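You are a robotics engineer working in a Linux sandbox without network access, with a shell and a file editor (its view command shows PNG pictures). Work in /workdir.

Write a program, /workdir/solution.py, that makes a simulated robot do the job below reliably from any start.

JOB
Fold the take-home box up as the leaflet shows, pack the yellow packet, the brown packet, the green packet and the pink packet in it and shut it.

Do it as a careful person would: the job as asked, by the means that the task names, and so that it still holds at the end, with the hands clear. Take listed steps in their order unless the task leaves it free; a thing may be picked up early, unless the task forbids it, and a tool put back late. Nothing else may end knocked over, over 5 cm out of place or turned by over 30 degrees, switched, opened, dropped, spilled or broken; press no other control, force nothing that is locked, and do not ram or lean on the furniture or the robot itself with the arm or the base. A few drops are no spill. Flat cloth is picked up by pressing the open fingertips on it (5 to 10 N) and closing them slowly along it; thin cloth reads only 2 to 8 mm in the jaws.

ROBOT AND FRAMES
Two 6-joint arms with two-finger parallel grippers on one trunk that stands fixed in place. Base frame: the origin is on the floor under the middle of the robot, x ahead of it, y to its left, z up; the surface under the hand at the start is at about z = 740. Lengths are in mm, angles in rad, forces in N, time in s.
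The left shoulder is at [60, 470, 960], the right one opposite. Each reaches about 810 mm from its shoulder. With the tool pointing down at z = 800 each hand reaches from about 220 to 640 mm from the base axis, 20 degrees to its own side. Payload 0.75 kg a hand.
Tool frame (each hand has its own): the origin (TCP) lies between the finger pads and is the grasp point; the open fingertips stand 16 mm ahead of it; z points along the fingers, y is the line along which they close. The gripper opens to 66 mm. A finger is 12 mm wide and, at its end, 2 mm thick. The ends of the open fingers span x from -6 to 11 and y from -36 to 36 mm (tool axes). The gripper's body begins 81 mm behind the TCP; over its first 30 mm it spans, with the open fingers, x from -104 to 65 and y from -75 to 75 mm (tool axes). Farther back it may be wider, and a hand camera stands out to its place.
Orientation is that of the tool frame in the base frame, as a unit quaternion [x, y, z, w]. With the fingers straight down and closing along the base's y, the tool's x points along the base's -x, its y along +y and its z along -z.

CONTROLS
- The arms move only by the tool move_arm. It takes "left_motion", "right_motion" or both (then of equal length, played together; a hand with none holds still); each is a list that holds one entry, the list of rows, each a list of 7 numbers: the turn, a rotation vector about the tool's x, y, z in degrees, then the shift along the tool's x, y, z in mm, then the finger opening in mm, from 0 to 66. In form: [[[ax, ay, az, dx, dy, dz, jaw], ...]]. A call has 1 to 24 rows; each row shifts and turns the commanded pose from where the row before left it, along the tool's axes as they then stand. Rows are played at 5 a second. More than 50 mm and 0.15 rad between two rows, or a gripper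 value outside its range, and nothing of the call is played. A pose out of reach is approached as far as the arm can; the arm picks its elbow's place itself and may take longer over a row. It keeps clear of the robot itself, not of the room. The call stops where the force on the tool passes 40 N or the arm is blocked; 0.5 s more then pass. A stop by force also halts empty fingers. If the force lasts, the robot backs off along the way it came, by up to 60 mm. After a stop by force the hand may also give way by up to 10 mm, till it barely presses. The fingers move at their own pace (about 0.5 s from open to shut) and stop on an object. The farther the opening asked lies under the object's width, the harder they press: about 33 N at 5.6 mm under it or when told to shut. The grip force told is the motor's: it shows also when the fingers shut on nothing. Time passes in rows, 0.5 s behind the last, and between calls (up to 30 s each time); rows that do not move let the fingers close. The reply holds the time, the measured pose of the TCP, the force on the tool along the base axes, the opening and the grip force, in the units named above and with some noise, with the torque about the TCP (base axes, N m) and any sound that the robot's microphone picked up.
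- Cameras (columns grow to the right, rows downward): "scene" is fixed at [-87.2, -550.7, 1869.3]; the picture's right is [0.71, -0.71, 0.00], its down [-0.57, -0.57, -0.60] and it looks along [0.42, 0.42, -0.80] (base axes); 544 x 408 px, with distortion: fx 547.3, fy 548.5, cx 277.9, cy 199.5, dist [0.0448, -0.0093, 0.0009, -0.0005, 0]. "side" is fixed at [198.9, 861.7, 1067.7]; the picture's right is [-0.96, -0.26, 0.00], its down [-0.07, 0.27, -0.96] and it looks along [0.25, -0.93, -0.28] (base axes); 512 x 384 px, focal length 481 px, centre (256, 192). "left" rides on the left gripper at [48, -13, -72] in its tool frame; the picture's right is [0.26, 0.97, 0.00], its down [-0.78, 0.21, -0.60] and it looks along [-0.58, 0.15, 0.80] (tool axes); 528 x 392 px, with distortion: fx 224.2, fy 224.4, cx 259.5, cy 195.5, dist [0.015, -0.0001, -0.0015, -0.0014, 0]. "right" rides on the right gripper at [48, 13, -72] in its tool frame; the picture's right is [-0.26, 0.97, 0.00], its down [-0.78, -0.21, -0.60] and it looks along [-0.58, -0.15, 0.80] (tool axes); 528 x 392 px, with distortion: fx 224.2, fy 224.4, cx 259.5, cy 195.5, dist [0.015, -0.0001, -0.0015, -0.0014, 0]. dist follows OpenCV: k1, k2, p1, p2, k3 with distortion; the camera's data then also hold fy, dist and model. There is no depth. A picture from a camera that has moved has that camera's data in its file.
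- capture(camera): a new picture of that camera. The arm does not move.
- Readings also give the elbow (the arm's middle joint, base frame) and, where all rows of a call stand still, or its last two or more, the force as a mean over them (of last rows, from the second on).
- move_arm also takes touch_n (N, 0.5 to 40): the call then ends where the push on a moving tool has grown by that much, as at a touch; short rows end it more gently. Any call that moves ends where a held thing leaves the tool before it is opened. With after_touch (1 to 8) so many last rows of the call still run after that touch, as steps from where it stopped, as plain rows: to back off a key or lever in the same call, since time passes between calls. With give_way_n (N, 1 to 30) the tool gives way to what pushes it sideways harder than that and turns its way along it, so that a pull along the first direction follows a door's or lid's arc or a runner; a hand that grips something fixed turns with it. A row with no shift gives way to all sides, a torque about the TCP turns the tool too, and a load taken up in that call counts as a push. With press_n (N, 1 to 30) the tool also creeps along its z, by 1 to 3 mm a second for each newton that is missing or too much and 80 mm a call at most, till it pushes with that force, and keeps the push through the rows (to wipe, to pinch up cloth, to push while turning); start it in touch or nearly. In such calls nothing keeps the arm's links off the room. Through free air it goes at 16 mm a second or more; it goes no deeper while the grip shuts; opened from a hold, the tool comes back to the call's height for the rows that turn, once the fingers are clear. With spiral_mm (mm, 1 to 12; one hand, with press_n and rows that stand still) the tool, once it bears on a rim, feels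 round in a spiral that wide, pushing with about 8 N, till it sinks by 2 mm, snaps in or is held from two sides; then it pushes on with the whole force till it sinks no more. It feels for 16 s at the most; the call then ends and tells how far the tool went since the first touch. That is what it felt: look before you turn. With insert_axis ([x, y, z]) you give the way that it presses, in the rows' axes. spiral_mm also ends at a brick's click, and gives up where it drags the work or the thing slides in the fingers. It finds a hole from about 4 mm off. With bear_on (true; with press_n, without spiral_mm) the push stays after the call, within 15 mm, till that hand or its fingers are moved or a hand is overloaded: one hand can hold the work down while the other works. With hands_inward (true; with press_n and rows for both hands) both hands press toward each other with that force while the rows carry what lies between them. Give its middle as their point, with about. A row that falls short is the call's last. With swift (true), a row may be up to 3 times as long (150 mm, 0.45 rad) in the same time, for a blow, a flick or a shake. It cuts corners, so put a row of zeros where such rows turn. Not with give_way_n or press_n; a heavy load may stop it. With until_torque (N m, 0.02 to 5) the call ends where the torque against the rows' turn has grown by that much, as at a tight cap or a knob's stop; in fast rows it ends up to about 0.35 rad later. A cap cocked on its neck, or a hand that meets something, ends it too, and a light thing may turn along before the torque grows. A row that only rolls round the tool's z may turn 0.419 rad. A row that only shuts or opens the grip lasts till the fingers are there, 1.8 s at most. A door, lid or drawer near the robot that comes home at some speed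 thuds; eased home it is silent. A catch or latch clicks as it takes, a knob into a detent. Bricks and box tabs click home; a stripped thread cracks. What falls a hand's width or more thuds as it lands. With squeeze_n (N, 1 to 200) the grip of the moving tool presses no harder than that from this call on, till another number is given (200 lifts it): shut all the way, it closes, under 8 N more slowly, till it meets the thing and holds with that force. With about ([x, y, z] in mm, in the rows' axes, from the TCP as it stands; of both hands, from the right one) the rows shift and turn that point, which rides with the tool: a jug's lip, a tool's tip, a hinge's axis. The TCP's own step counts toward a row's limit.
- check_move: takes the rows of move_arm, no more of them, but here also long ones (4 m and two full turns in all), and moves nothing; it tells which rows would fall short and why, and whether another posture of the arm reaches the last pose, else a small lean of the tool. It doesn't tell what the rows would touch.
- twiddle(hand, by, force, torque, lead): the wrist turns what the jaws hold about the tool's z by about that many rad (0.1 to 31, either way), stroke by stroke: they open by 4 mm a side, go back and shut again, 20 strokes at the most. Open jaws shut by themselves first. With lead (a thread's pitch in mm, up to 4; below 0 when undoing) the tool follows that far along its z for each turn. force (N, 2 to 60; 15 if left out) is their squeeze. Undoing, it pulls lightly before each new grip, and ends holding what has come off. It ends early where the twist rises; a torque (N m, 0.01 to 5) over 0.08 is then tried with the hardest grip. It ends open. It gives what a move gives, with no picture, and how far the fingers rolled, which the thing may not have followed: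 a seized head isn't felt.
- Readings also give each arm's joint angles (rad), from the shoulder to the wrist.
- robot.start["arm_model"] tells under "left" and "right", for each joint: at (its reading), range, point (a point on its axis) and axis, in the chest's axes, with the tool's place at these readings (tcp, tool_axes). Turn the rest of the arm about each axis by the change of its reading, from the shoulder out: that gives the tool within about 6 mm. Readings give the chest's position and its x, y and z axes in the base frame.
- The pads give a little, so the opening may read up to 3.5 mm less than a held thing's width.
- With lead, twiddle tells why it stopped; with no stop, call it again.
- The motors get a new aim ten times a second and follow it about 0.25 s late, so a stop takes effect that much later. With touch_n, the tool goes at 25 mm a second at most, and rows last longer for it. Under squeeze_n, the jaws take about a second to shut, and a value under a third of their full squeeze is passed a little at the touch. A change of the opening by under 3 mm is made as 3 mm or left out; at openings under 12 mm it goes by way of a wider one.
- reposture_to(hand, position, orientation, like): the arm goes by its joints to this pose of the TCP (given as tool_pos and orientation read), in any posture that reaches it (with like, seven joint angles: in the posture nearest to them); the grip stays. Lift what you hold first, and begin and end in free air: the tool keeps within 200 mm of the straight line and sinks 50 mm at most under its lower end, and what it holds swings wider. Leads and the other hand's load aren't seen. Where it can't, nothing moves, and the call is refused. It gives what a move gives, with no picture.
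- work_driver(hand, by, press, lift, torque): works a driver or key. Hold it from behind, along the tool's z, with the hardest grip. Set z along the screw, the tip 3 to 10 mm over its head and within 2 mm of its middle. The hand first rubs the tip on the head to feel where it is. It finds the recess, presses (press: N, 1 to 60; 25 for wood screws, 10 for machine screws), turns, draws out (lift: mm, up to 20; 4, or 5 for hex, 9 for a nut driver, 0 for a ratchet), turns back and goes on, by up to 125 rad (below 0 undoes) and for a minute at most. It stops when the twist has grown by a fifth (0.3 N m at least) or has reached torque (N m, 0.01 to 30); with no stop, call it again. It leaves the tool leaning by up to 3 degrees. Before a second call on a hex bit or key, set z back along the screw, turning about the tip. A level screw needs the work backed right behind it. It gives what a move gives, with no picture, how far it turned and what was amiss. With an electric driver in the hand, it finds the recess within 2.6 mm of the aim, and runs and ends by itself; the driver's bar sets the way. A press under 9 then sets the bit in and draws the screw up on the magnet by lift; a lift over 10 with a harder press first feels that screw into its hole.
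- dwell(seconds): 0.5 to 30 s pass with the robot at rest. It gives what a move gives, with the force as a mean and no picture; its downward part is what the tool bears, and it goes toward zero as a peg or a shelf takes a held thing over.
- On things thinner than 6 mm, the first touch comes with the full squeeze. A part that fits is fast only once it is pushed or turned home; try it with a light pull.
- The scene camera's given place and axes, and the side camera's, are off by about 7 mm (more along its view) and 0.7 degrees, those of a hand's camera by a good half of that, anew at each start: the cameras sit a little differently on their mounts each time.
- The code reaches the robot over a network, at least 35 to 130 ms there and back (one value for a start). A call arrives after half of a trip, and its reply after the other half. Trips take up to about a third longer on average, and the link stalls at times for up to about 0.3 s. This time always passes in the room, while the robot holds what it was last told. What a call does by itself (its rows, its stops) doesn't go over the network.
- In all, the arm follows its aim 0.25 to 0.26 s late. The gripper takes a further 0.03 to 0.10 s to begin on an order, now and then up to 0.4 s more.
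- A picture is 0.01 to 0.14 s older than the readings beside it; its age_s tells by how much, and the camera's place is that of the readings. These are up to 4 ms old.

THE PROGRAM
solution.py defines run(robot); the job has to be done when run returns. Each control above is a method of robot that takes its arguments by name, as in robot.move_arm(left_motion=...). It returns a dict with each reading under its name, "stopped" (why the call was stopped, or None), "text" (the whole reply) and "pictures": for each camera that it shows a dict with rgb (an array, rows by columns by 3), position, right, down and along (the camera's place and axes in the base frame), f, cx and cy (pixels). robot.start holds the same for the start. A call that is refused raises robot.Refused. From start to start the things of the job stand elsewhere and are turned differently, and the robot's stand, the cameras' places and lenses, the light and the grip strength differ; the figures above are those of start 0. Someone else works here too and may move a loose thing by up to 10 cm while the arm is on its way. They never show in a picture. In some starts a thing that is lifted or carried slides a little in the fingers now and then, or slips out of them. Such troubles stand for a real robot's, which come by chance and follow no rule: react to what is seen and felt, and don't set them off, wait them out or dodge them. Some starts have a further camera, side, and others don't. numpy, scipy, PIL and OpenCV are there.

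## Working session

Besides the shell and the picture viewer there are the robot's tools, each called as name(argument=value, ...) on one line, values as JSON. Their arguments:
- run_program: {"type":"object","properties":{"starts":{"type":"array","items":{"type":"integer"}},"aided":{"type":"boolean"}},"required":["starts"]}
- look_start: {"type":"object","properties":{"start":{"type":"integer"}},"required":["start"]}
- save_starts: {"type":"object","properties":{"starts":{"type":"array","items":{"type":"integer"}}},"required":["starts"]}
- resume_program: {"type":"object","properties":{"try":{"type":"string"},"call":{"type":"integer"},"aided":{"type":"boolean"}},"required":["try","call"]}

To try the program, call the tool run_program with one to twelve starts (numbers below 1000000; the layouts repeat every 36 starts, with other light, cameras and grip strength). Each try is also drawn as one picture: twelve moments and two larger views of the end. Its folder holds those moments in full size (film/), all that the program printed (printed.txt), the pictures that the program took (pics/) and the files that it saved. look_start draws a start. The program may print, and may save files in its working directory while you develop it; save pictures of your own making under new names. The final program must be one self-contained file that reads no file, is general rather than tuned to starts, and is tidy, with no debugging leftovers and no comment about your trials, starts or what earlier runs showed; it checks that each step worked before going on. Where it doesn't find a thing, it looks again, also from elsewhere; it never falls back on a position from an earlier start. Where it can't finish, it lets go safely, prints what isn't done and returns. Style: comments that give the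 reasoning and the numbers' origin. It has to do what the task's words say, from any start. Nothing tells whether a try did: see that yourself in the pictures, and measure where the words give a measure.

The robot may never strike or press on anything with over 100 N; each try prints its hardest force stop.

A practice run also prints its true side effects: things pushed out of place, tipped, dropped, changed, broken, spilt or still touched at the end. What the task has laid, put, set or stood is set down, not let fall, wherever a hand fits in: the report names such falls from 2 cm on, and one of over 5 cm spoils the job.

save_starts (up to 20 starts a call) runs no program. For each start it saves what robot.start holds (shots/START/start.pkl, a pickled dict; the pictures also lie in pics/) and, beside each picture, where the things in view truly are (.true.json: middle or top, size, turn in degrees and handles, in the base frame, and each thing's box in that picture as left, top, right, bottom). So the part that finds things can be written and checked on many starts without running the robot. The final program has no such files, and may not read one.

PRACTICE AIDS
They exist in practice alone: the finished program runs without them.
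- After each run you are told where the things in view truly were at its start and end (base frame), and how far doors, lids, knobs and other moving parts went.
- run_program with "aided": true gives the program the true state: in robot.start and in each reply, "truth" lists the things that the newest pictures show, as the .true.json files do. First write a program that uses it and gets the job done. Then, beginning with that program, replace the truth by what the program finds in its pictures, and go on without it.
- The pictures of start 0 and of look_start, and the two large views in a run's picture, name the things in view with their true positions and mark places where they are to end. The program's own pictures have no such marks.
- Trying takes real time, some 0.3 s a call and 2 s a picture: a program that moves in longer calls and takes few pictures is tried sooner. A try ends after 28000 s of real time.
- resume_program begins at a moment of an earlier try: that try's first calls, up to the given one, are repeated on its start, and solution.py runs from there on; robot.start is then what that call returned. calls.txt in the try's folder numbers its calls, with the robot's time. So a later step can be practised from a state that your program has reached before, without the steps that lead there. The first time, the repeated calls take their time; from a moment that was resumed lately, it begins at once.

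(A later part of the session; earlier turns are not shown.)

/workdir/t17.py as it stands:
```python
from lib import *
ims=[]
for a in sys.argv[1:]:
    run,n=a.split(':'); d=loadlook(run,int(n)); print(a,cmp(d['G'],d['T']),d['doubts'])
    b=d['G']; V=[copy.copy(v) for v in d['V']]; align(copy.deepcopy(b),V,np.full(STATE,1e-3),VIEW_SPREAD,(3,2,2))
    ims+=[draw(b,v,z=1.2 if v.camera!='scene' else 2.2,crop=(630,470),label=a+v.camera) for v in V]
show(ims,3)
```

run_program(starts=[26,29,32,34,35,37,43,56], aided=true)

```text
start 26: the program ran to its end; ended at 958 s after 565 calls; force stops 0; side effects: none; picture: runs/073_start26/film.png
truly, at the start (base frame, mm): take-home box middle [354.0, 75.0, 741.0], turned 5.0 degrees; packet middle [329.0, -146.0, 754.0], turned -90.0 degrees; take-home box inside top [353.0, 77.0, 743.0], turned 5.0 degrees; packet middle [383.0, -187.0, 752.0], turned -91.0 degrees; packet middle [438.0, -243.0, 752.0], turned 90.0 degrees; packet middle [558.0, -193.0, 752.0], turned -85.0 degrees; take-home box back wall middle [344.0, 183.0, 741.0], turned to -0.0 degrees (shut 90.0, open 0.0); take-home box left side middle [241.0, 65.0, 741.0], turned to 0.0 degrees (shut 90.0, open 0.0); take-home box left back ear middle [231.0, 172.0, 741.0], turned to 0.0 degrees (shut 90.0, open 0.0); take-home box right side middle [466.0, 85.0, 741.0], turned to 0.0 degrees (shut 90.0, open 0.0); take-home box front wall middle [364.0, -33.0, 741.0], turned to -0.0 degrees (shut 90.0, open 0.0); take-home box right back ear middle [456.0, 193.0, 741.0], turned to 0.0 degrees (shut 90.0, open 0.0); take-home box wall top middle [366.0, -58.0, 741.0], turned to -0.0 degrees (shut 90.0, open 0.0); take-home box left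 front ear middle [251.0, -45.0, 741.0], turned to -0.0 degrees (shut 90.0, open 0.0); take-home box lid middle [334.0, 285.0, 741.0], turned to 0.0 degrees (shut 90.0, open 0.0); take-home box inner wall middle [368.0, -82.0, 741.0], turned to -0.0 degrees (shut 90.0, open 0.0)
truly, at the end (base frame, mm): take-home box middle [384.0, -78.0, 741.0], turned 1.0 degrees; packet middle [442.0, -71.0, 755.0], turned -89.0 degrees; take-home box inside top [384.0, -76.0, 743.0], turned 1.0 degrees; packet middle [405.0, -73.0, 755.0], turned -90.0 degrees; packet middle [366.0, -68.0, 755.0], turned -90.0 degrees; packet middle [327.0, -77.0, 755.0], turned -90.0 degrees; take-home box wall top middle [385.0, -161.0, 785.0], turned to 81.0 degrees (shut 90.0, open 0.0); take-home box front wall middle [385.0, -165.0, 763.0], turned to 89.4 degrees (shut 90.0, open 0.0); take-home box inner wall middle [385.0, -157.0, 764.0], turned to 97.9 degrees (shut 90.0, open 0.0); take-home box right front ear middle [450.0, -160.0, 763.0], turned to 89.6 degrees (shut 90.0, open 0.0); take-home box lid flap middle [385.0, -153.0, 761.0], turned to 84.5 degrees (shut 90.0, open 0.0); take-home box left front ear middle [321.0, -162.0, 763.0], turned to 89.5 degrees (shut 90.0, open 0.0); take-home box lid middle [384.0, -71.0, 781.0], turned to 95.1 degrees (shut 90.0, open 0.0); take-home box right side middle [476.0, -77.0, 763.0], turned to 89.9 degrees (shut 90.0, open 0.0); take-home box right lid wing middle [470.0, -72.0, 765.0], turned to 93.8 degrees (shut 90.0, open 0.0); take-home box left side middle [293.0, -79.0, 763.0], turned to 89.7 degrees (shut 90.0, open 0.0)
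truly, parts that move: take-home box back wall turns from 90 (shut) to 0 (open) degrees: -0 at the start, -1.1 to 90.6 on the way, 87.2 at the end; take-home box left side turns from 90 (shut) to 0 (open) degrees: 0 at the start, 0 to 158.6 on the way, 89.7 at the end; take-home box left back ear turns from 90 (shut) to 0 (open) degrees: 0 at the start, -71.5 to 150.6 on the way, 89.3 at the end; take-home box right side turns from 90 (shut) to 0 (open) degrees: 0 at the start, 0 to 160.4 on the way, 89.9 at the end; take-home box front wall turns from 90 (shut) to 0 (open) degrees: -0 at the start, -0.1 to 90.6 on the way, 89.4 at the end; take-home box right back ear turns from 90 (shut) to 0 (open) degrees: 0 at the start, -77.3 to 148.1 on the way, 89.3 at the end; take-home box wall top turns from 90 (shut) to 0 (open) degrees: -0 at the start, -0 to 98.2 on the way, 81 at the end; take-home box left front ear turns from 90 (shut) to 0 (open) degrees: -0 at the start, -71.5 to 150.3 on the way, 89.5 at the end
The box is folded, packed and shut.
calls 565 t958 steps 40 last: None | T[384 -78 1] ns=90 nfe=90 nbe=89 fs=90 ffe=90 fbe=89 fw=89 wt=81 iw=98 bw=87 l=95 nwg=89 fwg=94 fl=84

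start 29: the program ran to its end; ended at 935 s after 563 calls; force stops 0; side effects: none; picture: runs/073_start29/film.png
truly, at the start (base frame, mm): take-home box middle [417.0, 67.0, 741.0], turned -11.0 degrees; packet middle [335.0, -285.0, 752.0], turned -65.0 degrees; take-home box inside top [417.0, 69.0, 743.0], turned -11.0 degrees; packet middle [706.0, -198.0, 752.0], turned 88.0 degrees; packet middle [497.0, -137.0, 752.0], turned -179.0 degrees; packet middle [547.0, -226.0, 752.0], turned -144.0 degrees; take-home box left side middle [305.0, 89.0, 741.0], turned to 0.0 degrees (shut 90.0, open 0.0); take-home box left front ear middle [284.0, -19.0, 741.0], turned to -0.0 degrees (shut 90.0, open 0.0); take-home box front wall middle [396.0, -39.0, 741.0], turned to -0.0 degrees (shut 90.0, open 0.0); take-home box wall top middle [391.0, -64.0, 741.0], turned to 0.0 degrees (shut 90.0, open 0.0); take-home box inner wall middle [386.0, -88.0, 741.0], turned to 0.0 degrees (shut 90.0, open 0.0); take-home box left back ear middle [327.0, 194.0, 741.0], turned to 0.0 degrees (shut 90.0, open 0.0); take-home box back wall middle [437.0, 173.0, 741.0], turned to 0.0 degrees (shut 90.0, open 0.0); take-home box right side middle [528.0, 45.0, 741.0], turned to 0.0 degrees (shut 90.0, open 0.0); take-home box right front ear middle [506.0, -63.0, 741.0], turned to -0.0 degrees (shut 90.0, open 0.0); take-home box right back ear middle [548.0, 151.0, 741.0], turned to 0.0 degrees (shut 90.0, open 0.0)
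truly, at the end (base frame, mm): take-home box middle [397.0, -77.0, 741.0], turned 2.0 degrees; packet middle [460.0, -65.0, 755.0], turned -90.0 degrees; take-home box inside top [397.0, -75.0, 743.0], turned 2.0 degrees; packet middle [416.0, -71.0, 755.0], turned 92.0 degrees; packet middle [378.0, -76.0, 755.0], turned -88.0 degrees; packet middle [341.0, -70.0, 758.0], turned -88.0 degrees; take-home box wall top middle [400.0, -160.0, 785.0], turned to 82.3 degrees (shut 90.0, open 0.0); take-home box front wall middle [400.0, -163.0, 763.0], turned to 89.4 degrees (shut 90.0, open 0.0); take-home box inner wall middle [400.0, -156.0, 764.0], turned to 96.7 degrees (shut 90.0, open 0.0); take-home box right front ear middle [464.0, -158.0, 763.0], turned to 89.6 degrees (shut 90.0, open 0.0); take-home box lid flap middle [400.0, -152.0, 761.0], turned to 84.5 degrees (shut 90.0, open 0.0); take-home box left front ear middle [336.0, -162.0, 763.0], turned to 89.5 degrees (shut 90.0, open 0.0); take-home box lid middle [397.0, -70.0, 781.0], turned to 95.1 degrees (shut 90.0, open 0.0); take-home box right side middle [488.0, -73.0, 763.0], turned to 90.9 degrees (shut 90.0, open 0.0); take-home box right lid wing middle [484.0, -69.0, 765.0], turned to 91.5 degrees (shut 90.0, open 0.0); take-home box left side middle [306.0, -80.0, 763.0], turned to 90.0 degrees (shut 90.0, open 0.0)
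truly, parts that move: take-home box left side turns from 90 (shut) to 0 (open) degrees: 0 at the start, 0 to 158.6 on the way, 90 at the end; take-home box left front ear turns from 90 (shut) to 0 (open) degrees: -0 at the start, -71.6 to 149.9 on the way, 89.5 at the end; take-home box front wall turns from 90 (shut) to 0 (open) degrees: -0 at the start, -0.1 to 90.7 on the way, 89.4 at the end; take-home box wall top turns from 90 (shut) to 0 (open) degrees: 0 at the start, 0 to 98.4 on the way, 82.3 at the end; take-home box inner wall turns from 90 (shut) to 0 (open) degrees: 0 at the start, 0 to 109.7 on the way, 96.7 at the end; take-home box left back ear turns from 90 (shut) to 0 (open) degrees: 0 at the start, -71.5 to 150.3 on the way, 89.3 at the end; take-home box back wall turns from 90 (shut) to 0 (open) degrees: 0 at the start, -1.1 to 90.6 on the way, 87.2 at the end; take-home box right side turns from 90 (shut) to 0 (open) degrees: 0 at the start, 0 to 160.8 on the way, 90.9 at the end
Trouble when trying to pack the pink packet: stopped in row 8 (right hand): the held thing left the tool; the commanded pose is now the measured one
The box is folded, packed and shut.
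calls 563 t935 steps 41 last: None | T[397 -77 2] ns=90 nfe=90 nbe=89 fs=91 ffe=90 fbe=89 fw=89 wt=82 iw=97 bw=87 l=95 nwg=89 fwg=92 fl=84

start 32: the program ran to its end; ended at 1038 s after 629 calls; force stops 0; side effects: none; picture: runs/073_start32/film.png
truly, at the start (base frame, mm): take-home box middle [367.0, 197.0, 741.0], turned 22.0 degrees; packet middle [335.0, -88.0, 752.0], turned -88.0 degrees; take-home box inside top [366.0, 199.0, 743.0], turned 22.0 degrees; packet middle [395.0, -83.0, 752.0], turned 93.0 degrees; packet middle [476.0, -86.0, 752.0], turned 120.0 degrees; packet middle [586.0, -87.0, 752.0], turned 70.0 degrees; take-home box front wall middle [407.0, 96.0, 741.0], turned to -0.0 degrees (shut 90.0, open 0.0); take-home box right side middle [472.0, 239.0, 741.0], turned to 0.0 degrees (shut 90.0, open 0.0); take-home box left side middle [262.0, 155.0, 741.0], turned to 0.0 degrees (shut 90.0, open 0.0); take-home box back wall middle [327.0, 298.0, 741.0], turned to -0.0 degrees (shut 90.0, open 0.0); take-home box wall top middle [417.0, 73.0, 741.0], turned to -0.0 degrees (shut 90.0, open 0.0); take-home box inner wall middle [426.0, 51.0, 741.0], turned to 0.0 degrees (shut 90.0, open 0.0); take-home box right front ear middle [513.0, 136.0, 741.0], turned to -0.0 degrees (shut 90.0, open 0.0); take-home box left front ear middle [303.0, 53.0, 741.0], turned to -0.0 degrees (shut 90.0, open 0.0); take-home box right back ear middle [432.0, 339.0, 741.0], turned to 0.0 degrees (shut 90.0, open 0.0); take-home box left back ear middle [222.0, 255.0, 741.0], turned to 0.0 degrees (shut 90.0, open 0.0)
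truly, at the end (base frame, mm): take-home box middle [377.0, -83.0, 741.0], turned -1.0 degrees; packet middle [437.0, -79.0, 755.0], turned -91.0 degrees; take-home box inside top [377.0, -81.0, 743.0], turned -1.0 degrees; packet middle [398.0, -73.0, 755.0], turned 96.0 degrees; packet middle [361.0, -85.0, 755.0], turned 89.0 degrees; packet middle [320.0, -80.0, 755.0], turned 90.0 degrees; take-home box wall top middle [375.0, -166.0, 785.0], turned to 87.0 degrees (shut 90.0, open 0.0); take-home box front wall middle [375.0, -170.0, 763.0], turned to 89.3 degrees (shut 90.0, open 0.0); take-home box right front ear middle [440.0, -167.0, 763.0], turned to 89.5 degrees (shut 90.0, open 0.0); take-home box inner wall middle [376.0, -163.0, 764.0], turned to 92.1 degrees (shut 90.0, open 0.0); take-home box lid flap middle [376.0, -158.0, 761.0], turned to 84.4 degrees (shut 90.0, open 0.0); take-home box left front ear middle [311.0, -165.0, 763.0], turned to 89.5 degrees (shut 90.0, open 0.0); take-home box lid middle [377.0, -76.0, 781.0], turned to 95.1 degrees (shut 90.0, open 0.0); take-home box right side middle [469.0, -85.0, 763.0], turned to 89.9 degrees (shut 90.0, open 0.0); take-home box right lid wing middle [465.0, -80.0, 765.0], turned to 87.5 degrees (shut 90.0, open 0.0); take-home box left side middle [285.0, -81.0, 763.0], turned to 89.6 degrees (shut 90.0, open 0.0)
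truly, parts that move: take-home box front wall turns from 90 (shut) to 0 (open) degrees: -0 at the start, -0.1 to 90.6 on the way, 89.3 at the end; take-home box right side turns from 90 (shut) to 0 (open) degrees: 0 at the start, 0 to 161 on the way, 89.9 at the end; take-home box left side turns from 90 (shut) to 0 (open) degrees: 0 at the start, 0 to 158.3 on the way, 89.6 at the end; take-home box back wall turns from 90 (shut) to 0 (open) degrees: -0 at the start, -0.4 to 90.6 on the way, 87.2 at the end; take-home box wall top turns from 90 (shut) to 0 (open) degrees: -0 at the start, -0 to 98.4 on the way, 87 at the end; take-home box inner wall turns from 90 (shut) to 0 (open) degrees: 0 at the start, 0 to 109 on the way, 92.1 at the end; take-home box right front ear turns from 90 (shut) to 0 (open) degrees: -0 at the start, -78.9 to 150.3 on the way, 89.5 at the end; take-home box left front ear turns from 90 (shut) to 0 (open) degrees: -0 at the start, -70.4 to 149.9 on the way, 89.5 at the end
Trouble when trying to move the yellow packet aside: the yellow packet is not in the hand
The box is folded, packed and shut.
calls 629 t1038 steps 43 last: None | T[377 -83 -1] ns=90 nfe=90 nbe=89 fs=90 ffe=90 fbe=89 fw=89 wt=87 iw=92 bw=87 l=95 nwg=90 fwg=88 fl=84

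start 34: the program ran to its end; ended at 895 s after 520 calls; force stops 0; side effects: none; picture: runs/073_start34/film.png
truly, at the start (base frame, mm): take-home box middle [447.0, 12.0, 742.0], turned -1.0 degrees; packet middle [335.0, -294.0, 752.0], turned -53.0 degrees; take-home box inside top [447.0, 14.0, 743.0], turned -1.0 degrees; packet middle [433.0, -256.0, 752.0], turned -93.0 degrees; packet middle [491.0, -272.0, 752.0], turned -89.0 degrees; packet middle [638.0, -228.0, 752.0], turned -172.0 degrees; take-home box left side middle [334.0, 15.0, 742.0], turned to -0.0 degrees (shut 90.0, open 0.0); take-home box left back ear middle [337.0, 123.0, 742.0], turned to 0.0 degrees (shut 90.0, open 0.0); take-home box back wall middle [449.0, 120.0, 742.0], turned to -0.1 degrees (shut 90.0, open 0.0); take-home box left front ear middle [331.0, -95.0, 742.0], turned to -0.0 degrees (shut 90.0, open 0.0); take-home box front wall middle [444.0, -96.0, 742.0], turned to -0.0 degrees (shut 90.0, open 0.0); take-home box wall top middle [444.0, -121.0, 742.0], turned to 0.0 degrees (shut 90.0, open 0.0); take-home box left lid wing middle [349.0, 229.0, 741.0], turned to 0.0 degrees (shut 90.0, open 0.0); take-home box inner wall middle [443.0, -145.0, 742.0], turned to 0.0 degrees (shut 90.0, open 0.0); take-home box right side middle [560.0, 9.0, 742.0], turned to -0.0 degrees (shut 90.0, open 0.0); take-home box lid middle [452.0, 223.0, 741.0], turned to 0.1 degrees (shut 90.0, open 0.0)
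truly, at the end (base frame, mm): take-home box middle [401.0, -77.0, 741.0], turned 1.0 degrees; packet middle [458.0, -73.0, 755.0], turned -90.0 degrees; take-home box inside top [401.0, -75.0, 743.0], turned 1.0 degrees; packet middle [420.0, -72.0, 755.0], turned -89.0 degrees; packet middle [386.0, -71.0, 755.0], turned -91.0 degrees; packet middle [345.0, -71.0, 755.0], turned 91.0 degrees; take-home box wall top middle [403.0, -160.0, 785.0], turned to 85.9 degrees (shut 90.0, open 0.0); take-home box front wall middle [403.0, -164.0, 763.0], turned to 89.3 degrees (shut 90.0, open 0.0); take-home box inner wall middle [403.0, -157.0, 764.0], turned to 93.2 degrees (shut 90.0, open 0.0); take-home box right front ear middle [467.0, -159.0, 763.0], turned to 89.5 degrees (shut 90.0, open 0.0); take-home box lid flap middle [402.0, -152.0, 761.0], turned to 84.4 degrees (shut 90.0, open 0.0); take-home box left front ear middle [338.0, -161.0, 763.0], turned to 89.5 degrees (shut 90.0, open 0.0); take-home box lid middle [401.0, -70.0, 781.0], turned to 95.1 degrees (shut 90.0, open 0.0); take-home box right side middle [493.0, -76.0, 763.0], turned to 90.3 degrees (shut 90.0, open 0.0); take-home box right lid wing middle [489.0, -71.0, 765.0], turned to 88.9 degrees (shut 90.0, open 0.0); take-home box left side middle [310.0, -78.0, 763.0], turned to 89.6 degrees (shut 90.0, open 0.0)
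truly, parts that move: take-home box left side turns from 90 (shut) to 0 (open) degrees: -0 at the start, -0 to 157.7 on the way, 89.6 at the end; take-home box left back ear turns from 90 (shut) to 0 (open) degrees: 0 at the start, -68.6 to 150.9 on the way, 89.3 at the end; take-home box back wall turns from 90 (shut) to 0 (open) degrees: -0.1 at the start, -1 to 90.6 on the way, 87.2 at the end; take-home box left front ear turns from 90 (shut) to 0 (open) degrees: -0 at the start, -68.7 to 149.3 on the way, 89.5 at the end; take-home box front wall turns from 90 (shut) to 0 (open) degrees: -0 at the start, -0.1 to 90.7 on the way, 89.3 at the end; take-home box wall top turns from 90 (shut) to 0 (open) degrees: 0 at the start, 0 to 97.9 on the way, 85.9 at the end; take-home box left lid wing turns from 90 (shut) to 0 (open) degrees: 0 at the start, 0 to 156.2 on the way, 88.8 at the end; take-home box inner wall turns from 90 (shut) to 0 (open) degrees: 0 at the start, 0 to 109.7 on the way, 93.2 at the end
The box is folded, packed and shut.
calls 520 t895 steps 38 last: None | T[401 -77 1] ns=90 nfe=90 nbe=89 fs=90 ffe=90 fbe=89 fw=89 wt=86 iw=93 bw=87 l=95 nwg=89 fwg=89 fl=84

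start 35: the program ran to its end; ended at 1011 s after 599 calls; force stops 0; side effects: none; picture: runs/073_start35/film.png
truly, at the start (base frame, mm): take-home box middle [390.0, 108.0, 741.0], turned 30.0 degrees; packet middle [285.0, -298.0, 752.0], turned -107.0 degrees; take-home box inside top [389.0, 110.0, 743.0], turned 30.0 degrees; packet middle [380.0, -165.0, 752.0], turned 165.0 degrees; packet middle [569.0, -193.0, 752.0], turned -142.0 degrees; packet middle [556.0, -330.0, 752.0], turned -166.0 degrees; take-home box left side middle [292.0, 52.0, 741.0], turned to 0.0 degrees (shut 90.0, open 0.0); take-home box front wall middle [445.0, 15.0, 741.0], turned to -0.0 degrees (shut 90.0, open 0.0); take-home box left front ear middle [348.0, -44.0, 741.0], turned to -0.0 degrees (shut 90.0, open 0.0); take-home box left back ear middle [239.0, 145.0, 741.0], turned to 0.0 degrees (shut 90.0, open 0.0); take-home box back wall middle [336.0, 202.0, 741.0], turned to -0.0 degrees (shut 90.0, open 0.0); take-home box wall top middle [457.0, -7.0, 741.0], turned to -0.0 degrees (shut 90.0, open 0.0); take-home box inner wall middle [469.0, -28.0, 741.0], turned to 0.0 degrees (shut 90.0, open 0.0); take-home box right side middle [488.0, 165.0, 741.0], turned to 0.0 degrees (shut 90.0, open 0.0); take-home box right front ear middle [543.0, 70.0, 741.0], turned to -0.0 degrees (shut 90.0, open 0.0); take-home box right back ear middle [434.0, 258.0, 741.0], turned to 0.0 degrees (shut 90.0, open 0.0)
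truly, at the end (base frame, mm): take-home box middle [384.0, -74.0, 741.0], turned 2.0 degrees; packet middle [444.0, -70.0, 755.0], turned -86.0 degrees; take-home box inside top [383.0, -72.0, 743.0], turned 2.0 degrees; packet middle [409.0, -66.0, 755.0], turned -85.0 degrees; packet middle [373.0, -68.0, 755.0], turned -89.0 degrees; packet middle [329.0, -72.0, 755.0], turned -88.0 degrees; take-home box wall top middle [387.0, -158.0, 785.0], turned to 87.3 degrees (shut 90.0, open 0.0); take-home box front wall middle [387.0, -161.0, 763.0], turned to 89.3 degrees (shut 90.0, open 0.0); take-home box inner wall middle [387.0, -154.0, 764.0], turned to 91.7 degrees (shut 90.0, open 0.0); take-home box right front ear middle [451.0, -155.0, 763.0], turned to 89.5 degrees (shut 90.0, open 0.0); take-home box lid flap middle [386.0, -149.0, 761.0], turned to 84.5 degrees (shut 90.0, open 0.0); take-home box left front ear middle [322.0, -160.0, 763.0], turned to 89.5 degrees (shut 90.0, open 0.0); take-home box lid middle [383.0, -67.0, 781.0], turned to 95.0 degrees (shut 90.0, open 0.0); take-home box right side middle [475.0, -71.0, 763.0], turned to 90.1 degrees (shut 90.0, open 0.0); take-home box right lid wing middle [468.0, -66.0, 765.0], turned to 99.4 degrees (shut 90.0, open 0.0); take-home box left side middle [292.0, -78.0, 763.0], turned to 89.6 degrees (shut 90.0, open 0.0)
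truly, parts that move: take-home box left side turns from 90 (shut) to 0 (open) degrees: 0 at the start, 0 to 158.7 on the way, 89.6 at the end; take-home box front wall turns from 90 (shut) to 0 (open) degrees: -0 at the start, -0.1 to 90.8 on the way, 89.3 at the end; take-home box left front ear turns from 90 (shut) to 0 (open) degrees: -0 at the start, -71.9 to 150.1 on the way, 89.5 at the end; take-home box left back ear turns from 90 (shut) to 0 (open) degrees: 0 at the start, -71.8 to 150.2 on the way, 89.4 at the end; take-home box back wall turns from 90 (shut) to 0 (open) degrees: -0 at the start, -0.9 to 90.6 on the way, 87.3 at the end; take-home box wall top turns from 90 (shut) to 0 (open) degrees: -0 at the start, -0 to 98 on the way, 87.3 at the end; take-home box inner wall turns from 90 (shut) to 0 (open) degrees: 0 at the start, 0 to 110.4 on the way, 91.7 at the end; take-home box right side turns from 90 (shut) to 0 (open) degrees: 0 at the start, 0 to 160.8 on the way, 90.1 at the end
The box is folded, packed and shut.
calls 599 t1011 steps 42 last: None | T[384 -74 2] ns=90 nfe=90 nbe=89 fs=90 ffe=90 fbe=89 fw=89 wt=87 iw=92 bw=87 l=95 nwg=90 fwg=99 fl=84

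start 37: the program ran to its end; ended at 1334 s after 809 calls; force stops 0; side effects: none; picture: runs/073_start37/film.png
truly, at the start (base frame, mm): take-home box middle [487.0, 174.0, 742.0], turned 22.0 degrees; packet middle [403.0, -132.0, 752.0], turned 56.0 degrees; take-home box inside top [487.0, 176.0, 743.0], turned 22.0 degrees; packet middle [477.0, -256.0, 752.0], turned 7.0 degrees; packet middle [603.0, -50.0, 752.0], turned -9.0 degrees; packet middle [642.0, -233.0, 752.0], turned -43.0 degrees; take-home box left side middle [382.0, 132.0, 742.0], turned to -0.0 degrees (shut 90.0, open 0.0); take-home box left front ear middle [423.0, 30.0, 742.0], turned to -0.0 degrees (shut 90.0, open 0.0); take-home box left back ear middle [343.0, 233.0, 742.0], turned to 0.0 degrees (shut 90.0, open 0.0); take-home box front wall middle [527.0, 73.0, 742.0], turned to -0.0 degrees (shut 90.0, open 0.0); take-home box wall top middle [536.0, 50.0, 742.0], turned to 0.0 degrees (shut 90.0, open 0.0); take-home box back wall middle [447.0, 275.0, 742.0], turned to -0.1 degrees (shut 90.0, open 0.0); take-home box inner wall middle [545.0, 28.0, 742.0], turned to 0.0 degrees (shut 90.0, open 0.0); take-home box left lid wing middle [312.0, 335.0, 741.0], turned to 0.0 degrees (shut 90.0, open 0.0); take-home box right side middle [592.0, 216.0, 742.0], turned to -0.0 degrees (shut 90.0, open 0.0); take-home box lid middle [409.0, 371.0, 741.0], turned to 0.1 degrees (shut 90.0, open 0.0)
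truly, at the end (base frame, mm): take-home box middle [382.0, -81.0, 741.0], turned 0.0 degrees; packet middle [440.0, -73.0, 755.0], turned 89.0 degrees; take-home box inside top [382.0, -79.0, 743.0], turned 0.0 degrees; packet middle [404.0, -78.0, 755.0], turned 89.0 degrees; packet middle [364.0, -84.0, 755.0], turned 85.0 degrees; packet middle [577.0, -293.0, 752.0], turned -24.0 degrees; take-home box wall top middle [382.0, -164.0, 785.0], turned to 81.4 degrees (shut 90.0, open 0.0); take-home box inner wall middle [382.0, -161.0, 764.0], turned to 97.5 degrees (shut 90.0, open 0.0); take-home box front wall middle [382.0, -168.0, 763.0], turned to 89.4 degrees (shut 90.0, open 0.0); take-home box lid flap middle [384.0, 149.0, 903.0], turned to 57.0 degrees (shut 90.0, open 0.0); take-home box right front ear middle [446.0, -165.0, 763.0], turned to 89.5 degrees (shut 90.0, open 0.0); take-home box left front ear middle [317.0, -164.0, 763.0], turned to 89.5 degrees (shut 90.0, open 0.0); take-home box right side middle [474.0, -81.0, 763.0], turned to 89.8 degrees (shut 90.0, open 0.0); take-home box left side middle [291.0, -80.0, 763.0], turned to 90.0 degrees (shut 90.0, open 0.0); take-home box right back ear middle [450.0, 4.0, 763.0], turned to 85.5 degrees (shut 90.0, open 0.0); take-home box left back ear middle [316.0, 5.0, 763.0], turned to 85.6 degrees (shut 90.0, open 0.0)
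truly, parts that move: take-home box left side turns from 90 (shut) to 0 (open) degrees: -0 at the start, -0.8 to 158.3 on the way, 90 at the end; take-home box left front ear turns from 90 (shut) to 0 (open) degrees: -0 at the start, -70.5 to 148.8 on the way, 89.5 at the end; take-home box left back ear turns from 90 (shut) to 0 (open) degrees: 0 at the start, -70.5 to 149.7 on the way, 85.6 at the end; take-home box front wall turns from 90 (shut) to 0 (open) degrees: -0 at the start, -0.1 to 90.6 on the way, 89.4 at the end; take-home box wall top turns from 90 (shut) to 0 (open) degrees: 0 at the start, 0 to 98.1 on the way, 81.4 at the end; take-home box back wall turns from 90 (shut) to 0 (open) degrees: -0.1 at the start, -1 to 90.6 on the way, 39.7 at the end; take-home box inner wall turns from 90 (shut) to 0 (open) degrees: 0 at the start, 0 to 109.4 on the way, 97.5 at the end; take-home box left lid wing turns from 90 (shut) to 0 (open) degrees: 0 at the start, -2.1 to 159.1 on the way, 90.4 at the end
Trouble when trying to pack the green packet: stopped in row 4 (right hand): the held thing left the tool; the commanded pose is now the measured one
Trouble when trying to pack the green packet: stopped in row 4 (right hand): the held thing left the tool; the commanded pose is now the measured one
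Trouble when trying to pack the pink packet: the box doesn't show clearly
Trouble when trying to pack the pink packet: the box doesn't show clearly
Trouble when trying to pack the pink packet: the box doesn't show clearly
Trouble when trying to pack the pink packet: the box doesn't show clearly
Trouble when trying to pack the pink packet: stopped in row 4 (right hand): the held thing left the tool; the commanded pose is now the measured one
Trouble when trying to pack the pink packet: the box doesn't show clearly
Trouble when trying to pack the pink packet: the box doesn't show clearly
Trouble when trying to pack the pink packet: the box doesn't show clearly
too many
STOPPED by hook
calls 809 t1334 steps 56 last: pack the pink packet | T[382 -81 -0] ns=90 nfe=90 nbe=86 fs=90 ffe=90 fbe=86 fw=89 wt=81 iw=98 bw=40 l=6 nwg=90 fwg=93 fl=57

start 43: the program ran to its end; ended at 1107 s after 643 calls; force stops 1, the hardest at 40 N; side effects: none; picture: runs/073_start43/film.png
truly, at the start (base frame, mm): take-home box middle [417.0, 167.0, 742.0], turned -12.0 degrees; packet middle [335.0, -136.0, 752.0], turned -76.0 degrees; take-home box inside top [418.0, 169.0, 743.0], turned -12.0 degrees; packet middle [462.0, -148.0, 752.0], turned 65.0 degrees; packet middle [558.0, -37.0, 752.0], turned 87.0 degrees; packet middle [603.0, -202.0, 752.0], turned 3.0 degrees; take-home box left side middle [307.0, 191.0, 742.0], turned to -0.0 degrees (shut 90.0, open 0.0); take-home box back wall middle [440.0, 273.0, 742.0], turned to -0.1 degrees (shut 90.0, open 0.0); take-home box left back ear middle [329.0, 296.0, 742.0], turned to 0.0 degrees (shut 90.0, open 0.0); take-home box front wall middle [395.0, 62.0, 742.0], turned to -0.0 degrees (shut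 90.0, open 0.0); take-home box left front ear middle [284.0, 83.0, 742.0], turned to -0.0 degrees (shut 90.0, open 0.0); take-home box wall top middle [390.0, 37.0, 742.0], turned to 0.0 degrees (shut 90.0, open 0.0); take-home box right side middle [528.0, 144.0, 742.0], turned to -0.0 degrees (shut 90.0, open 0.0); take-home box inner wall middle [385.0, 13.0, 742.0], turned to 0.0 degrees (shut 90.0, open 0.0); take-home box right back ear middle [550.0, 250.0, 742.0], turned to 0.0 degrees (shut 90.0, open 0.0); take-home box right front ear middle [505.0, 36.0, 742.0], turned to -0.0 degrees (shut 90.0, open 0.0)
truly, at the end (base frame, mm): take-home box middle [387.0, -74.0, 741.0], turned 0.0 degrees; packet middle [446.0, -64.0, 755.0], turned -91.0 degrees; take-home box inside top [387.0, -72.0, 743.0], turned 0.0 degrees; packet middle [406.0, -68.0, 755.0], turned 90.0 degrees; packet middle [371.0, -66.0, 755.0], turned 91.0 degrees; packet middle [331.0, -66.0, 755.0], turned -90.0 degrees; take-home box wall top middle [387.0, -158.0, 785.0], turned to 82.7 degrees (shut 90.0, open 0.0); take-home box front wall middle [387.0, -161.0, 763.0], turned to 89.4 degrees (shut 90.0, open 0.0); take-home box inner wall middle [387.0, -154.0, 764.0], turned to 96.3 degrees (shut 90.0, open 0.0); take-home box right front ear middle [452.0, -158.0, 763.0], turned to 89.5 degrees (shut 90.0, open 0.0); take-home box lid flap middle [387.0, -149.0, 761.0], turned to 84.5 degrees (shut 90.0, open 0.0); take-home box left front ear middle [323.0, -158.0, 763.0], turned to 89.5 degrees (shut 90.0, open 0.0); take-home box lid middle [387.0, -67.0, 781.0], turned to 95.1 degrees (shut 90.0, open 0.0); take-home box right side middle [479.0, -74.0, 763.0], turned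 to 89.8 degrees (shut 90.0, open 0.0); take-home box right lid wing middle [473.0, -69.0, 765.0], turned to 94.5 degrees (shut 90.0, open 0.0); take-home box left side middle [295.0, -74.0, 763.0], turned to 89.6 degrees (shut 90.0, open 0.0)
truly, parts that move: take-home box left side turns from 90 (shut) to 0 (open) degrees: -0 at the start, -0 to 158.7 on the way, 89.6 at the end; take-home box back wall turns from 90 (shut) to 0 (open) degrees: -0.1 at the start, -0.6 to 90.6 on the way, 87.2 at the end; take-home box left back ear turns from 90 (shut) to 0 (open) degrees: 0 at the start, -71.9 to 150 on the way, 89.3 at the end; take-home box front wall turns from 90 (shut) to 0 (open) degrees: -0 at the start, -0.1 to 90.6 on the way, 89.4 at the end; take-home box left front ear turns from 90 (shut) to 0 (open) degrees: -0 at the start, -71.9 to 150.1 on the way, 89.5 at the end; take-home box wall top turns from 90 (shut) to 0 (open) degrees: 0 at the start, 0 to 98.4 on the way, 82.7 at the end; take-home box right side turns from 90 (shut) to 0 (open) degrees: -0 at the start, -0 to 160.6 on the way, 89.8 at the end; take-home box inner wall turns from 90 (shut) to 0 (open) degrees: 0 at the start, 0 to 108.8 on the way, 96.3 at the end
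Trouble when trying to fold the near wing up: stopped in row 2 (left hand): the force on the tool passed its limit at 40 N (the readings are from after the stop); the commanded pose is now the measured one
The box is folded, packed and shut.
calls 643 t1107 steps 45 last: None | T[387 -74 0] ns=90 nfe=90 nbe=89 fs=90 ffe=90 fbe=89 fw=89 wt=83 iw=96 bw=87 l=95 nwg=91 fwg=94 fl=84

start 56: the program ran to its end; ended at 992 s after 564 calls; force stops 0; side effects: none; picture: runs/073_start56/film.png
truly, at the start (base frame, mm): take-home box middle [392.0, 44.0, 741.0], turned 4.0 degrees; packet middle [287.0, -279.0, 752.0], turned 111.0 degrees; take-home box inside top [392.0, 46.0, 743.0], turned 4.0 degrees; packet middle [634.0, -286.0, 752.0], turned 125.0 degrees; packet middle [405.0, -251.0, 752.0], turned 139.0 degrees; packet middle [524.0, -243.0, 752.0], turned -102.0 degrees; take-home box left side middle [279.0, 36.0, 741.0], turned to 0.0 degrees (shut 90.0, open 0.0); take-home box left front ear middle [287.0, -74.0, 741.0], turned to -0.0 degrees (shut 90.0, open 0.0); take-home box left back ear middle [272.0, 144.0, 741.0], turned to 0.0 degrees (shut 90.0, open 0.0); take-home box front wall middle [400.0, -64.0, 741.0], turned to -0.0 degrees (shut 90.0, open 0.0); take-home box back wall middle [385.0, 152.0, 741.0], turned to -0.0 degrees (shut 90.0, open 0.0); take-home box wall top middle [401.0, -89.0, 741.0], turned to -0.0 degrees (shut 90.0, open 0.0); take-home box inner wall middle [403.0, -113.0, 741.0], turned to 0.0 degrees (shut 90.0, open 0.0); take-home box right side middle [505.0, 52.0, 741.0], turned to 0.0 degrees (shut 90.0, open 0.0); take-home box left lid wing middle [275.0, 251.0, 741.0], turned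 to 0.0 degrees (shut 90.0, open 0.0); take-home box right front ear middle [513.0, -58.0, 741.0], turned to -0.0 degrees (shut 90.0, open 0.0)
truly, at the end (base frame, mm): take-home box middle [383.0, -73.0, 741.0], turned 0.0 degrees; packet middle [441.0, -69.0, 755.0], turned 90.0 degrees; take-home box inside top [383.0, -72.0, 743.0], turned 0.0 degrees; packet middle [402.0, -69.0, 755.0], turned -91.0 degrees; packet middle [364.0, -70.0, 755.0], turned -90.0 degrees; packet middle [328.0, -69.0, 755.0], turned -90.0 degrees; take-home box wall top middle [383.0, -157.0, 785.0], turned to 80.4 degrees (shut 90.0, open 0.0); take-home box front wall middle [383.0, -160.0, 763.0], turned to 89.4 degrees (shut 90.0, open 0.0); take-home box inner wall middle [383.0, -153.0, 765.0], turned to 98.5 degrees (shut 90.0, open 0.0); take-home box right front ear middle [447.0, -157.0, 763.0], turned to 89.6 degrees (shut 90.0, open 0.0); take-home box lid flap middle [383.0, -149.0, 761.0], turned to 84.5 degrees (shut 90.0, open 0.0); take-home box left front ear middle [319.0, -157.0, 763.0], turned to 89.5 degrees (shut 90.0, open 0.0); take-home box lid middle [383.0, -66.0, 781.0], turned to 95.1 degrees (shut 90.0, open 0.0); take-home box right side middle [475.0, -74.0, 763.0], turned to 90.6 degrees (shut 90.0, open 0.0); take-home box right lid wing middle [470.0, -69.0, 765.0], turned to 91.2 degrees (shut 90.0, open 0.0); take-home box left side middle [292.0, -73.0, 763.0], turned to 89.9 degrees (shut 90.0, open 0.0)
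truly, parts that move: take-home box left side turns from 90 (shut) to 0 (open) degrees: 0 at the start, 0 to 159.1 on the way, 89.9 at the end; take-home box left front ear turns from 90 (shut) to 0 (open) degrees: -0 at the start, -73.1 to 149.5 on the way, 89.5 at the end; take-home box left back ear turns from 90 (shut) to 0 (open) degrees: 0 at the start, -73 to 151.1 on the way, 89.3 at the end; take-home box front wall turns from 90 (shut) to 0 (open) degrees: -0 at the start, -0.1 to 90.6 on the way, 89.4 at the end; take-home box back wall turns from 90 (shut) to 0 (open) degrees: -0 at the start, -1 to 90.6 on the way, 87.2 at the end; take-home box wall top turns from 90 (shut) to 0 (open) degrees: -0 at the start, -0 to 98.3 on the way, 80.4 at the end; take-home box inner wall turns from 90 (shut) to 0 (open) degrees: 0 at the start, 0 to 110 on the way, 98.5 at the end; take-home box right side turns from 90 (shut) to 0 (open) degrees: 0 at the start, 0 to 160.8 on the way, 90.6 at the end
The box is folded, packed and shut.
calls 564 t992 steps 40 last: None | T[383 -73 -0] ns=90 nfe=90 nbe=89 fs=91 ffe=90 fbe=89 fw=89 wt=80 iw=98 bw=87 l=95 nwg=89 fwg=91 fl=84
```

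```bash
cd /workdir && python3 lg.py 073_start37 | sed -n '/pack the yellow/,$p' | grep -E "LOOK|STEP|Trouble" | cut -c1-170 | head -40; python3 lg.py 073_start43 | grep -B6 -A6 "Trouble" | cut -c1-170
```

```text
STEP call 454 t749 pack the yellow packet 
  LOOK 467 q=0.45 [386.2 -72.7 0.3] err[5.2 7.3 0.6] bw=54(40)* fwg=95
STEP call 472 t781 look into the tray 
  LOOK 477 q=0.45 [389.1 -75.2 0.4] err[7.1 5.8 0.7] 
STEP call 477 t788 pack the brown packet 
  LOOK 489 q=0.50 [387.4 -77.3 0.2] err[5.4 3.7 0.6] bw=54(40)*
STEP call 494 t814 look into the tray 
  LOOK 499 q=0.44 [389.5 -75.1 0.4] err[7.5 5.9 0.7] 
STEP call 499 t822 pack the green packet 
>> Trouble when trying to pack the green packet: stopped in row 4 (right hand): the held thing left the tool; the commanded pose is now the measured one
  LOOK 517 q=0.42 [390.0 -77.1 0.6] err[8.0 3.9 1.0] bw=54(39)* l=-2(6)*
STEP call 517 t860 look into the tray 
  LOOK 521 q=0.44 [389.4 -75.2 0.4] err[7.4 5.8 0.7] 
STEP call 521 t863 pack the green packet 
>> Trouble when trying to pack the green packet: stopped in row 4 (right hand): the held thing left the tool; the commanded pose is now the measured one
  LOOK 538 q=0.43 [390.1 -77.1 0.6] err[8.1 3.9 0.9] bw=55(39)* l=-1(6)*
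STEP call 538 t898 look into the tray 
  LOOK 542 q=0.45 [389.6 -75.2 0.4] err[7.6 5.8 0.7] 
STEP call 542 t902 pack the green packet 
  LOOK 562 q=0.40 [387.6 -74.2 0.3] err[5.6 6.8 0.6] bw=56(40)*
STEP call 567 t948 look into the tray 
  LOOK 571 q=0.44 [389.7 -75.5 0.4] err[7.7 5.5 0.7] 
STEP call 571 t950 pack the pink packet 
  LOOK 584 q=0.33 [389.7 -75.5 0.4] err[7.7 5.5 0.7] bw=56(40)* the box doesn't show clearly
>> Trouble when trying to pack the pink packet: the box doesn't show clearly
  LOOK 598 q=0.43 [390.7 -77.1 0.3] err[8.7 3.9 0.6] bw=56(39)*
STEP call 598 t996 look into the tray 
  LOOK 602 q=0.43 [389.8 -75.5 0.4] err[7.8 5.5 0.7] 
STEP call 602 t999 pack the pink packet 
  LOOK 615 q=0.31 [389.8 -75.5 0.4] err[7.8 5.5 0.7] bw=56(40)* the box doesn't show clearly
>> Trouble when trying to pack the pink packet: the box doesn't show clearly
  LOOK 629 q=0.43 [390.9 -77.0 0.2] err[8.9 4.0 0.6] bw=55(39)*
STEP call 629 t1045 look into the tray 
  LOOK 633 q=0.45 [389.8 -75.7 0.4] err[7.8 5.3 0.8] 
STEP call 633 t1049 pack the pink packet 
  LOOK 646 q=0.33 [389.8 -75.7 0.4] err[7.8 5.3 0.8] bw=55(40)* the box doesn't show clearly
>> Trouble when trying to pack the pink packet: the box doesn't show clearly
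  LOOK 660 q=0.44 [390.6 -77.4 0.5] err[8.6 3.6 0.8] bw=55(39)* l=-1(6)*
STEP call 660 t1097 look into the tray 
  LOOK 664 q=0.44 [389.8 -75.6 0.4] err[7.8 5.4 0.7] 
  LOOK 342 q=0.64 [384.8 -75.3 1.0] err[-1.2 -2.3 -0.3] fwg=16(20)
  LOOK 345 q=0.71 [384.8 -74.7 0.9] err[-1.2 -1.7 -0.4] 
STEP call 345 t598 fold the far wing up 
  LOOK 357 q=0.72 [385.2 -74.9 1.0] err[-0.8 -1.9 -0.3] fwg=93(95)
STEP call 357 t618 fold the near wing up 
     !! 363 stopped in row 2 (left hand): the force on the tool passed its limit at 40 N (the readings are from after the stop); t
>> Trouble when trying to fold the near wing up: stopped in row 2 (left hand): the force on the tool passed its limit at 40 N (the readings are from after the stop); the 
  LOOK 374 q=0.65 [385.4 -74.6 1.1] err[0.4 -1.6 -0.2] 
STEP call 374 t642 fold the near wing up 
  LOOK 380 q=0.71 [383.9 -75.9 0.9] err[-1.1 -1.9 -0.3] 
  LOOK 393 q=0.71 [380.2 -78.2 0.3] err[-0.8 -2.2 -0.3] 
STEP call 393 t673 slide the tray into reach 
  LOOK 405 q=0.77 [391.4 -72.6 -0.1] err[0.4 -1.6 -0.1] 
```

```bash
cd /workdir && python3 lg.py 073_start37 | sed -n '/fold the front wall/,/pack the yellow/p' | grep -E "LOOK|STEP|Trouble" | cut -c1-170 | tail -32; python3 lg.py 073_start43 357 366 | grep -v PACKET| cut -c1-170; python3 lg.py 070_start31 362 371 | grep -v PACKET| cut -c1-170; for r in 073_start43 070_start31; do python3 lg.py $r | grep SURVEY | cut -c1-100; done;  python3 t17.py 073_start37:454 073_start37:450  073_start37:584 2>&1 | tail -3
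```

```text
STEP call 272 t447 fold the front wall 
  LOOK 279 q=0.72 [379.5 1.6 1.5] err[6.5 3.6 0.9] 
  LOOK 292 q=0.80 [378.9 3.3 1.8] err[5.9 4.3 0.8] fw=8(0)* wt=0(14)*
STEP call 292 t476 fold the front wall 
  LOOK 299 q=0.80 [378.5 3.7 1.9] err[5.5 4.7 1.0] fw=34 wt=11(21)* iw=12(4)*
STEP call 299 t491 fold the front wall 
  LOOK 329 q=0.62 [376.5 3.4 1.5] err[4.5 5.4 0.5] fw=89 wt=95(80)* iw=95(99)
STEP call 329 t536 slide the tray into reach 
  LOOK 341 q=0.62 [388.3 -73.0 0.8] err[7.3 4.0 0.8] nfe=90 ffe=90 wt=84(81)
STEP call 341 t558 fold the far wing up 
  LOOK 347 q=0.69 [388.0 -73.2 0.8] err[7.0 3.8 0.7] 
  LOOK 359 q=0.61 [388.9 -73.9 1.0] err[7.9 4.1 0.8] fwg=13(20)
STEP call 359 t585 fold the far wing up 
  LOOK 371 q=0.72 [387.2 -74.2 1.1] err[6.2 3.8 0.8] fwg=91
STEP call 371 t604 fold the near wing up 
  LOOK 384 q=0.72 [387.6 -74.9 0.7] err[6.6 4.1 0.7] nwg=27
STEP call 384 t624 fold the near wing up 
  LOOK 396 q=0.72 [387.8 -75.0 0.6] err[6.8 4.0 0.6] nwg=85(90)
STEP call 396 t645 fold the flap up 
  LOOK 409 q=0.72 [387.8 -74.1 0.5] err[6.8 5.9 0.8] fl=34(32)
STEP call 409 t667 fold the flap up 
  LOOK 421 q=0.67 [387.3 -73.9 0.5] err[6.3 6.1 0.8] nwg=89 fl=59
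STEP call 421 t690 raise the lid 
  LOOK 428 q=0.69 [387.6 -73.8 0.5] err[6.6 6.2 0.9] 
  LOOK 439 q=0.67 [387.7 -75.5 0.3] err[6.7 4.5 0.9] bw=15(19) l=5? fl=54(57)
STEP call 439 t719 raise the lid 
  LOOK 448 q=0.57 [388.7 -75.2 0.2] err[7.7 4.8 0.5] bw=55(40)* l=-2?
STEP call 448 t740 look into the tray 
  LOOK 454 q=0.44 [388.1 -75.1 0.3] err[7.1 4.9 0.6] 
STEP call 454 t749 pack the yellow packet 
  LOOK 357 q=0.72 [385.2 -74.9 1.0] err[-0.8 -1.9 -0.3] fwg=93(95)
STEP call 357 t618 fold the near wing up 
358 t622 prise:1691 L[-95 217 78]d[1 0 2]F[1 -1 2]w64   
359 t623 prise:1692 L[-95 215 16]d[1 -2 1]F[0 0 2]w64   
360 t625 prise:1693 L[-99 220 2]d[-2 3 -4]F[1 0 1]w64   
361 t626 prise:1703 L[-96 217 1]d[-7 0 -1]F[-18 11 13]w66   
362 t628 prise:1704 L[-95 217 1]d[-7 0 -1]F[-31 15 17]w66 R[-4 204 3]d[-6 -2 -2]F[10 3 21]w0 T[385 -74 1]  
     !! 363 stopped in row 2 (left hand): the force on the tool passed its limit at 40 N (the readings are from after the stop); t
363 t629 prise:1709 L[-96 218 1]d[-14 1 -23]F[-3 4 7]w66 R[-4 204 5]d[-6 -2 -1]F[-4 -5 1]w0   
>> Trouble when trying to fold the near wing up: stopped in row 2 (left hand): the force on the tool passed its limit at 40 N (the readings are from after the stop); the 
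364 t630 withdraw:2283 L[-96 218 1]d[0 0 0]F[-1 -1 2]w65 R[-4 204 4]d[-6 -2 -2]F[0 0 17]w0   
365 t631 withdraw:2287    
366 t632 withdraw:2289 L[-101 233 47]d[0 -1 -1]F[3 -4 -3]w64   
362 t566 watch:1376 L[-1 315 110]d[-1 3 -3]F[4 0 -2]w66   
  LOOK 364 q=0.72 [395.0 -75.8 1.4] err[3.0 -2.8 -0.2] fwg=88(92)
STEP call 364 t566 fold the near wing up 
365 t568 prise:1680 L[-95 220 80]d[1 1 5]F[1 0 2]w66   
366 t570 prise:1681 L[-96 218 16]d[1 -1 0]F[0 0 2]w66   
367 t572 prise:1682 L[-100 221 1]d[-4 2 -5]F[0 0 2]w66   
368 t573 prise:1692 L[-99 218 0]d[-10 -2 -2]F[-22 12 15]w66 R[1 207 6]d[-2 -1 0]F[1 1 22]w0   
     !! 369 stopped in row 3 (left hand): the force on the tool passed its limit at 45 N (the readings are from after the stop); t
369 t575 prise:1693 L[-99 217 0]d[-10 -2 -2]F[-1 0 7]w66 R[1 207 7]d[-3 -1 1]F[1 3 4]w0   
>> Trouble when trying to fold the near wing up: stopped in row 3 (left hand): the force on the tool passed its limit at 45 N (the readings are from after the stop); the 
370 t576 withdraw:2269 R[2 208 8]d[-2 0 2]F[4 6 12]w0   
371 t577 withdraw:2273 L[-99 217 0]d[0 -1 0]F[-7 11 16]w66   
  SURVEY [415.0 163.4 -12.4] [-2.0 -3.6 -0.6] table [249 -278] leaflet [655 274 0] {'yellow': '[331 
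  SURVEY [488.0 196.3 -12.1] [5.0 -4.7 -0.4] table [257 -278] leaflet [707 199 3] {'yellow': '[426 -
    d=pickle.load(open(f'/workdir/runs/{run}/look_{n:03d}.pkl','rb'))
                  ~~~~^^^^^^^^^^^^^^^^^^^^^^^^^^^^^^^^^^^^^^^^^^^^^^
FileNotFoundError: [Errno 2] No such file or directory: '/workdir/runs/073_start37/look_450.pkl'
```

```bash
cd /workdir && python3 t17.py 073_start37:448 073_start37:454  073_start37:584 2>&1 | tail -3
```

```text
073_start37:448 ns=90 nfe=90 nbe=84 fs=90 ffe=90 fbe=83 fw=90 wt=84(81) iw=95(98) bw=55(40)* l=-2? nwg=88? fwg=92? fl=54(57) {'back wall': (0, 70), 'lid': (-8, 30), 'flap': (30, 100)}
073_start37:454 ns=90 nfe=90 nbe=83 fs=90 ffe=90 fbe=84 fw=90 wt=84(81) iw=95(98) bw=55? l=-2? nwg=88? fwg=92? fl=54(57) {'flap': (30, 100)}
073_start37:584 ns=90 nfe=90 nbe=84 fs=90 ffe=90? fbe=85 fw=90 wt=84(81) iw=95(98) bw=56(40)* l=-1? nwg=88(90) fwg=95? fl=54? {'flap': (30, 100)}
```

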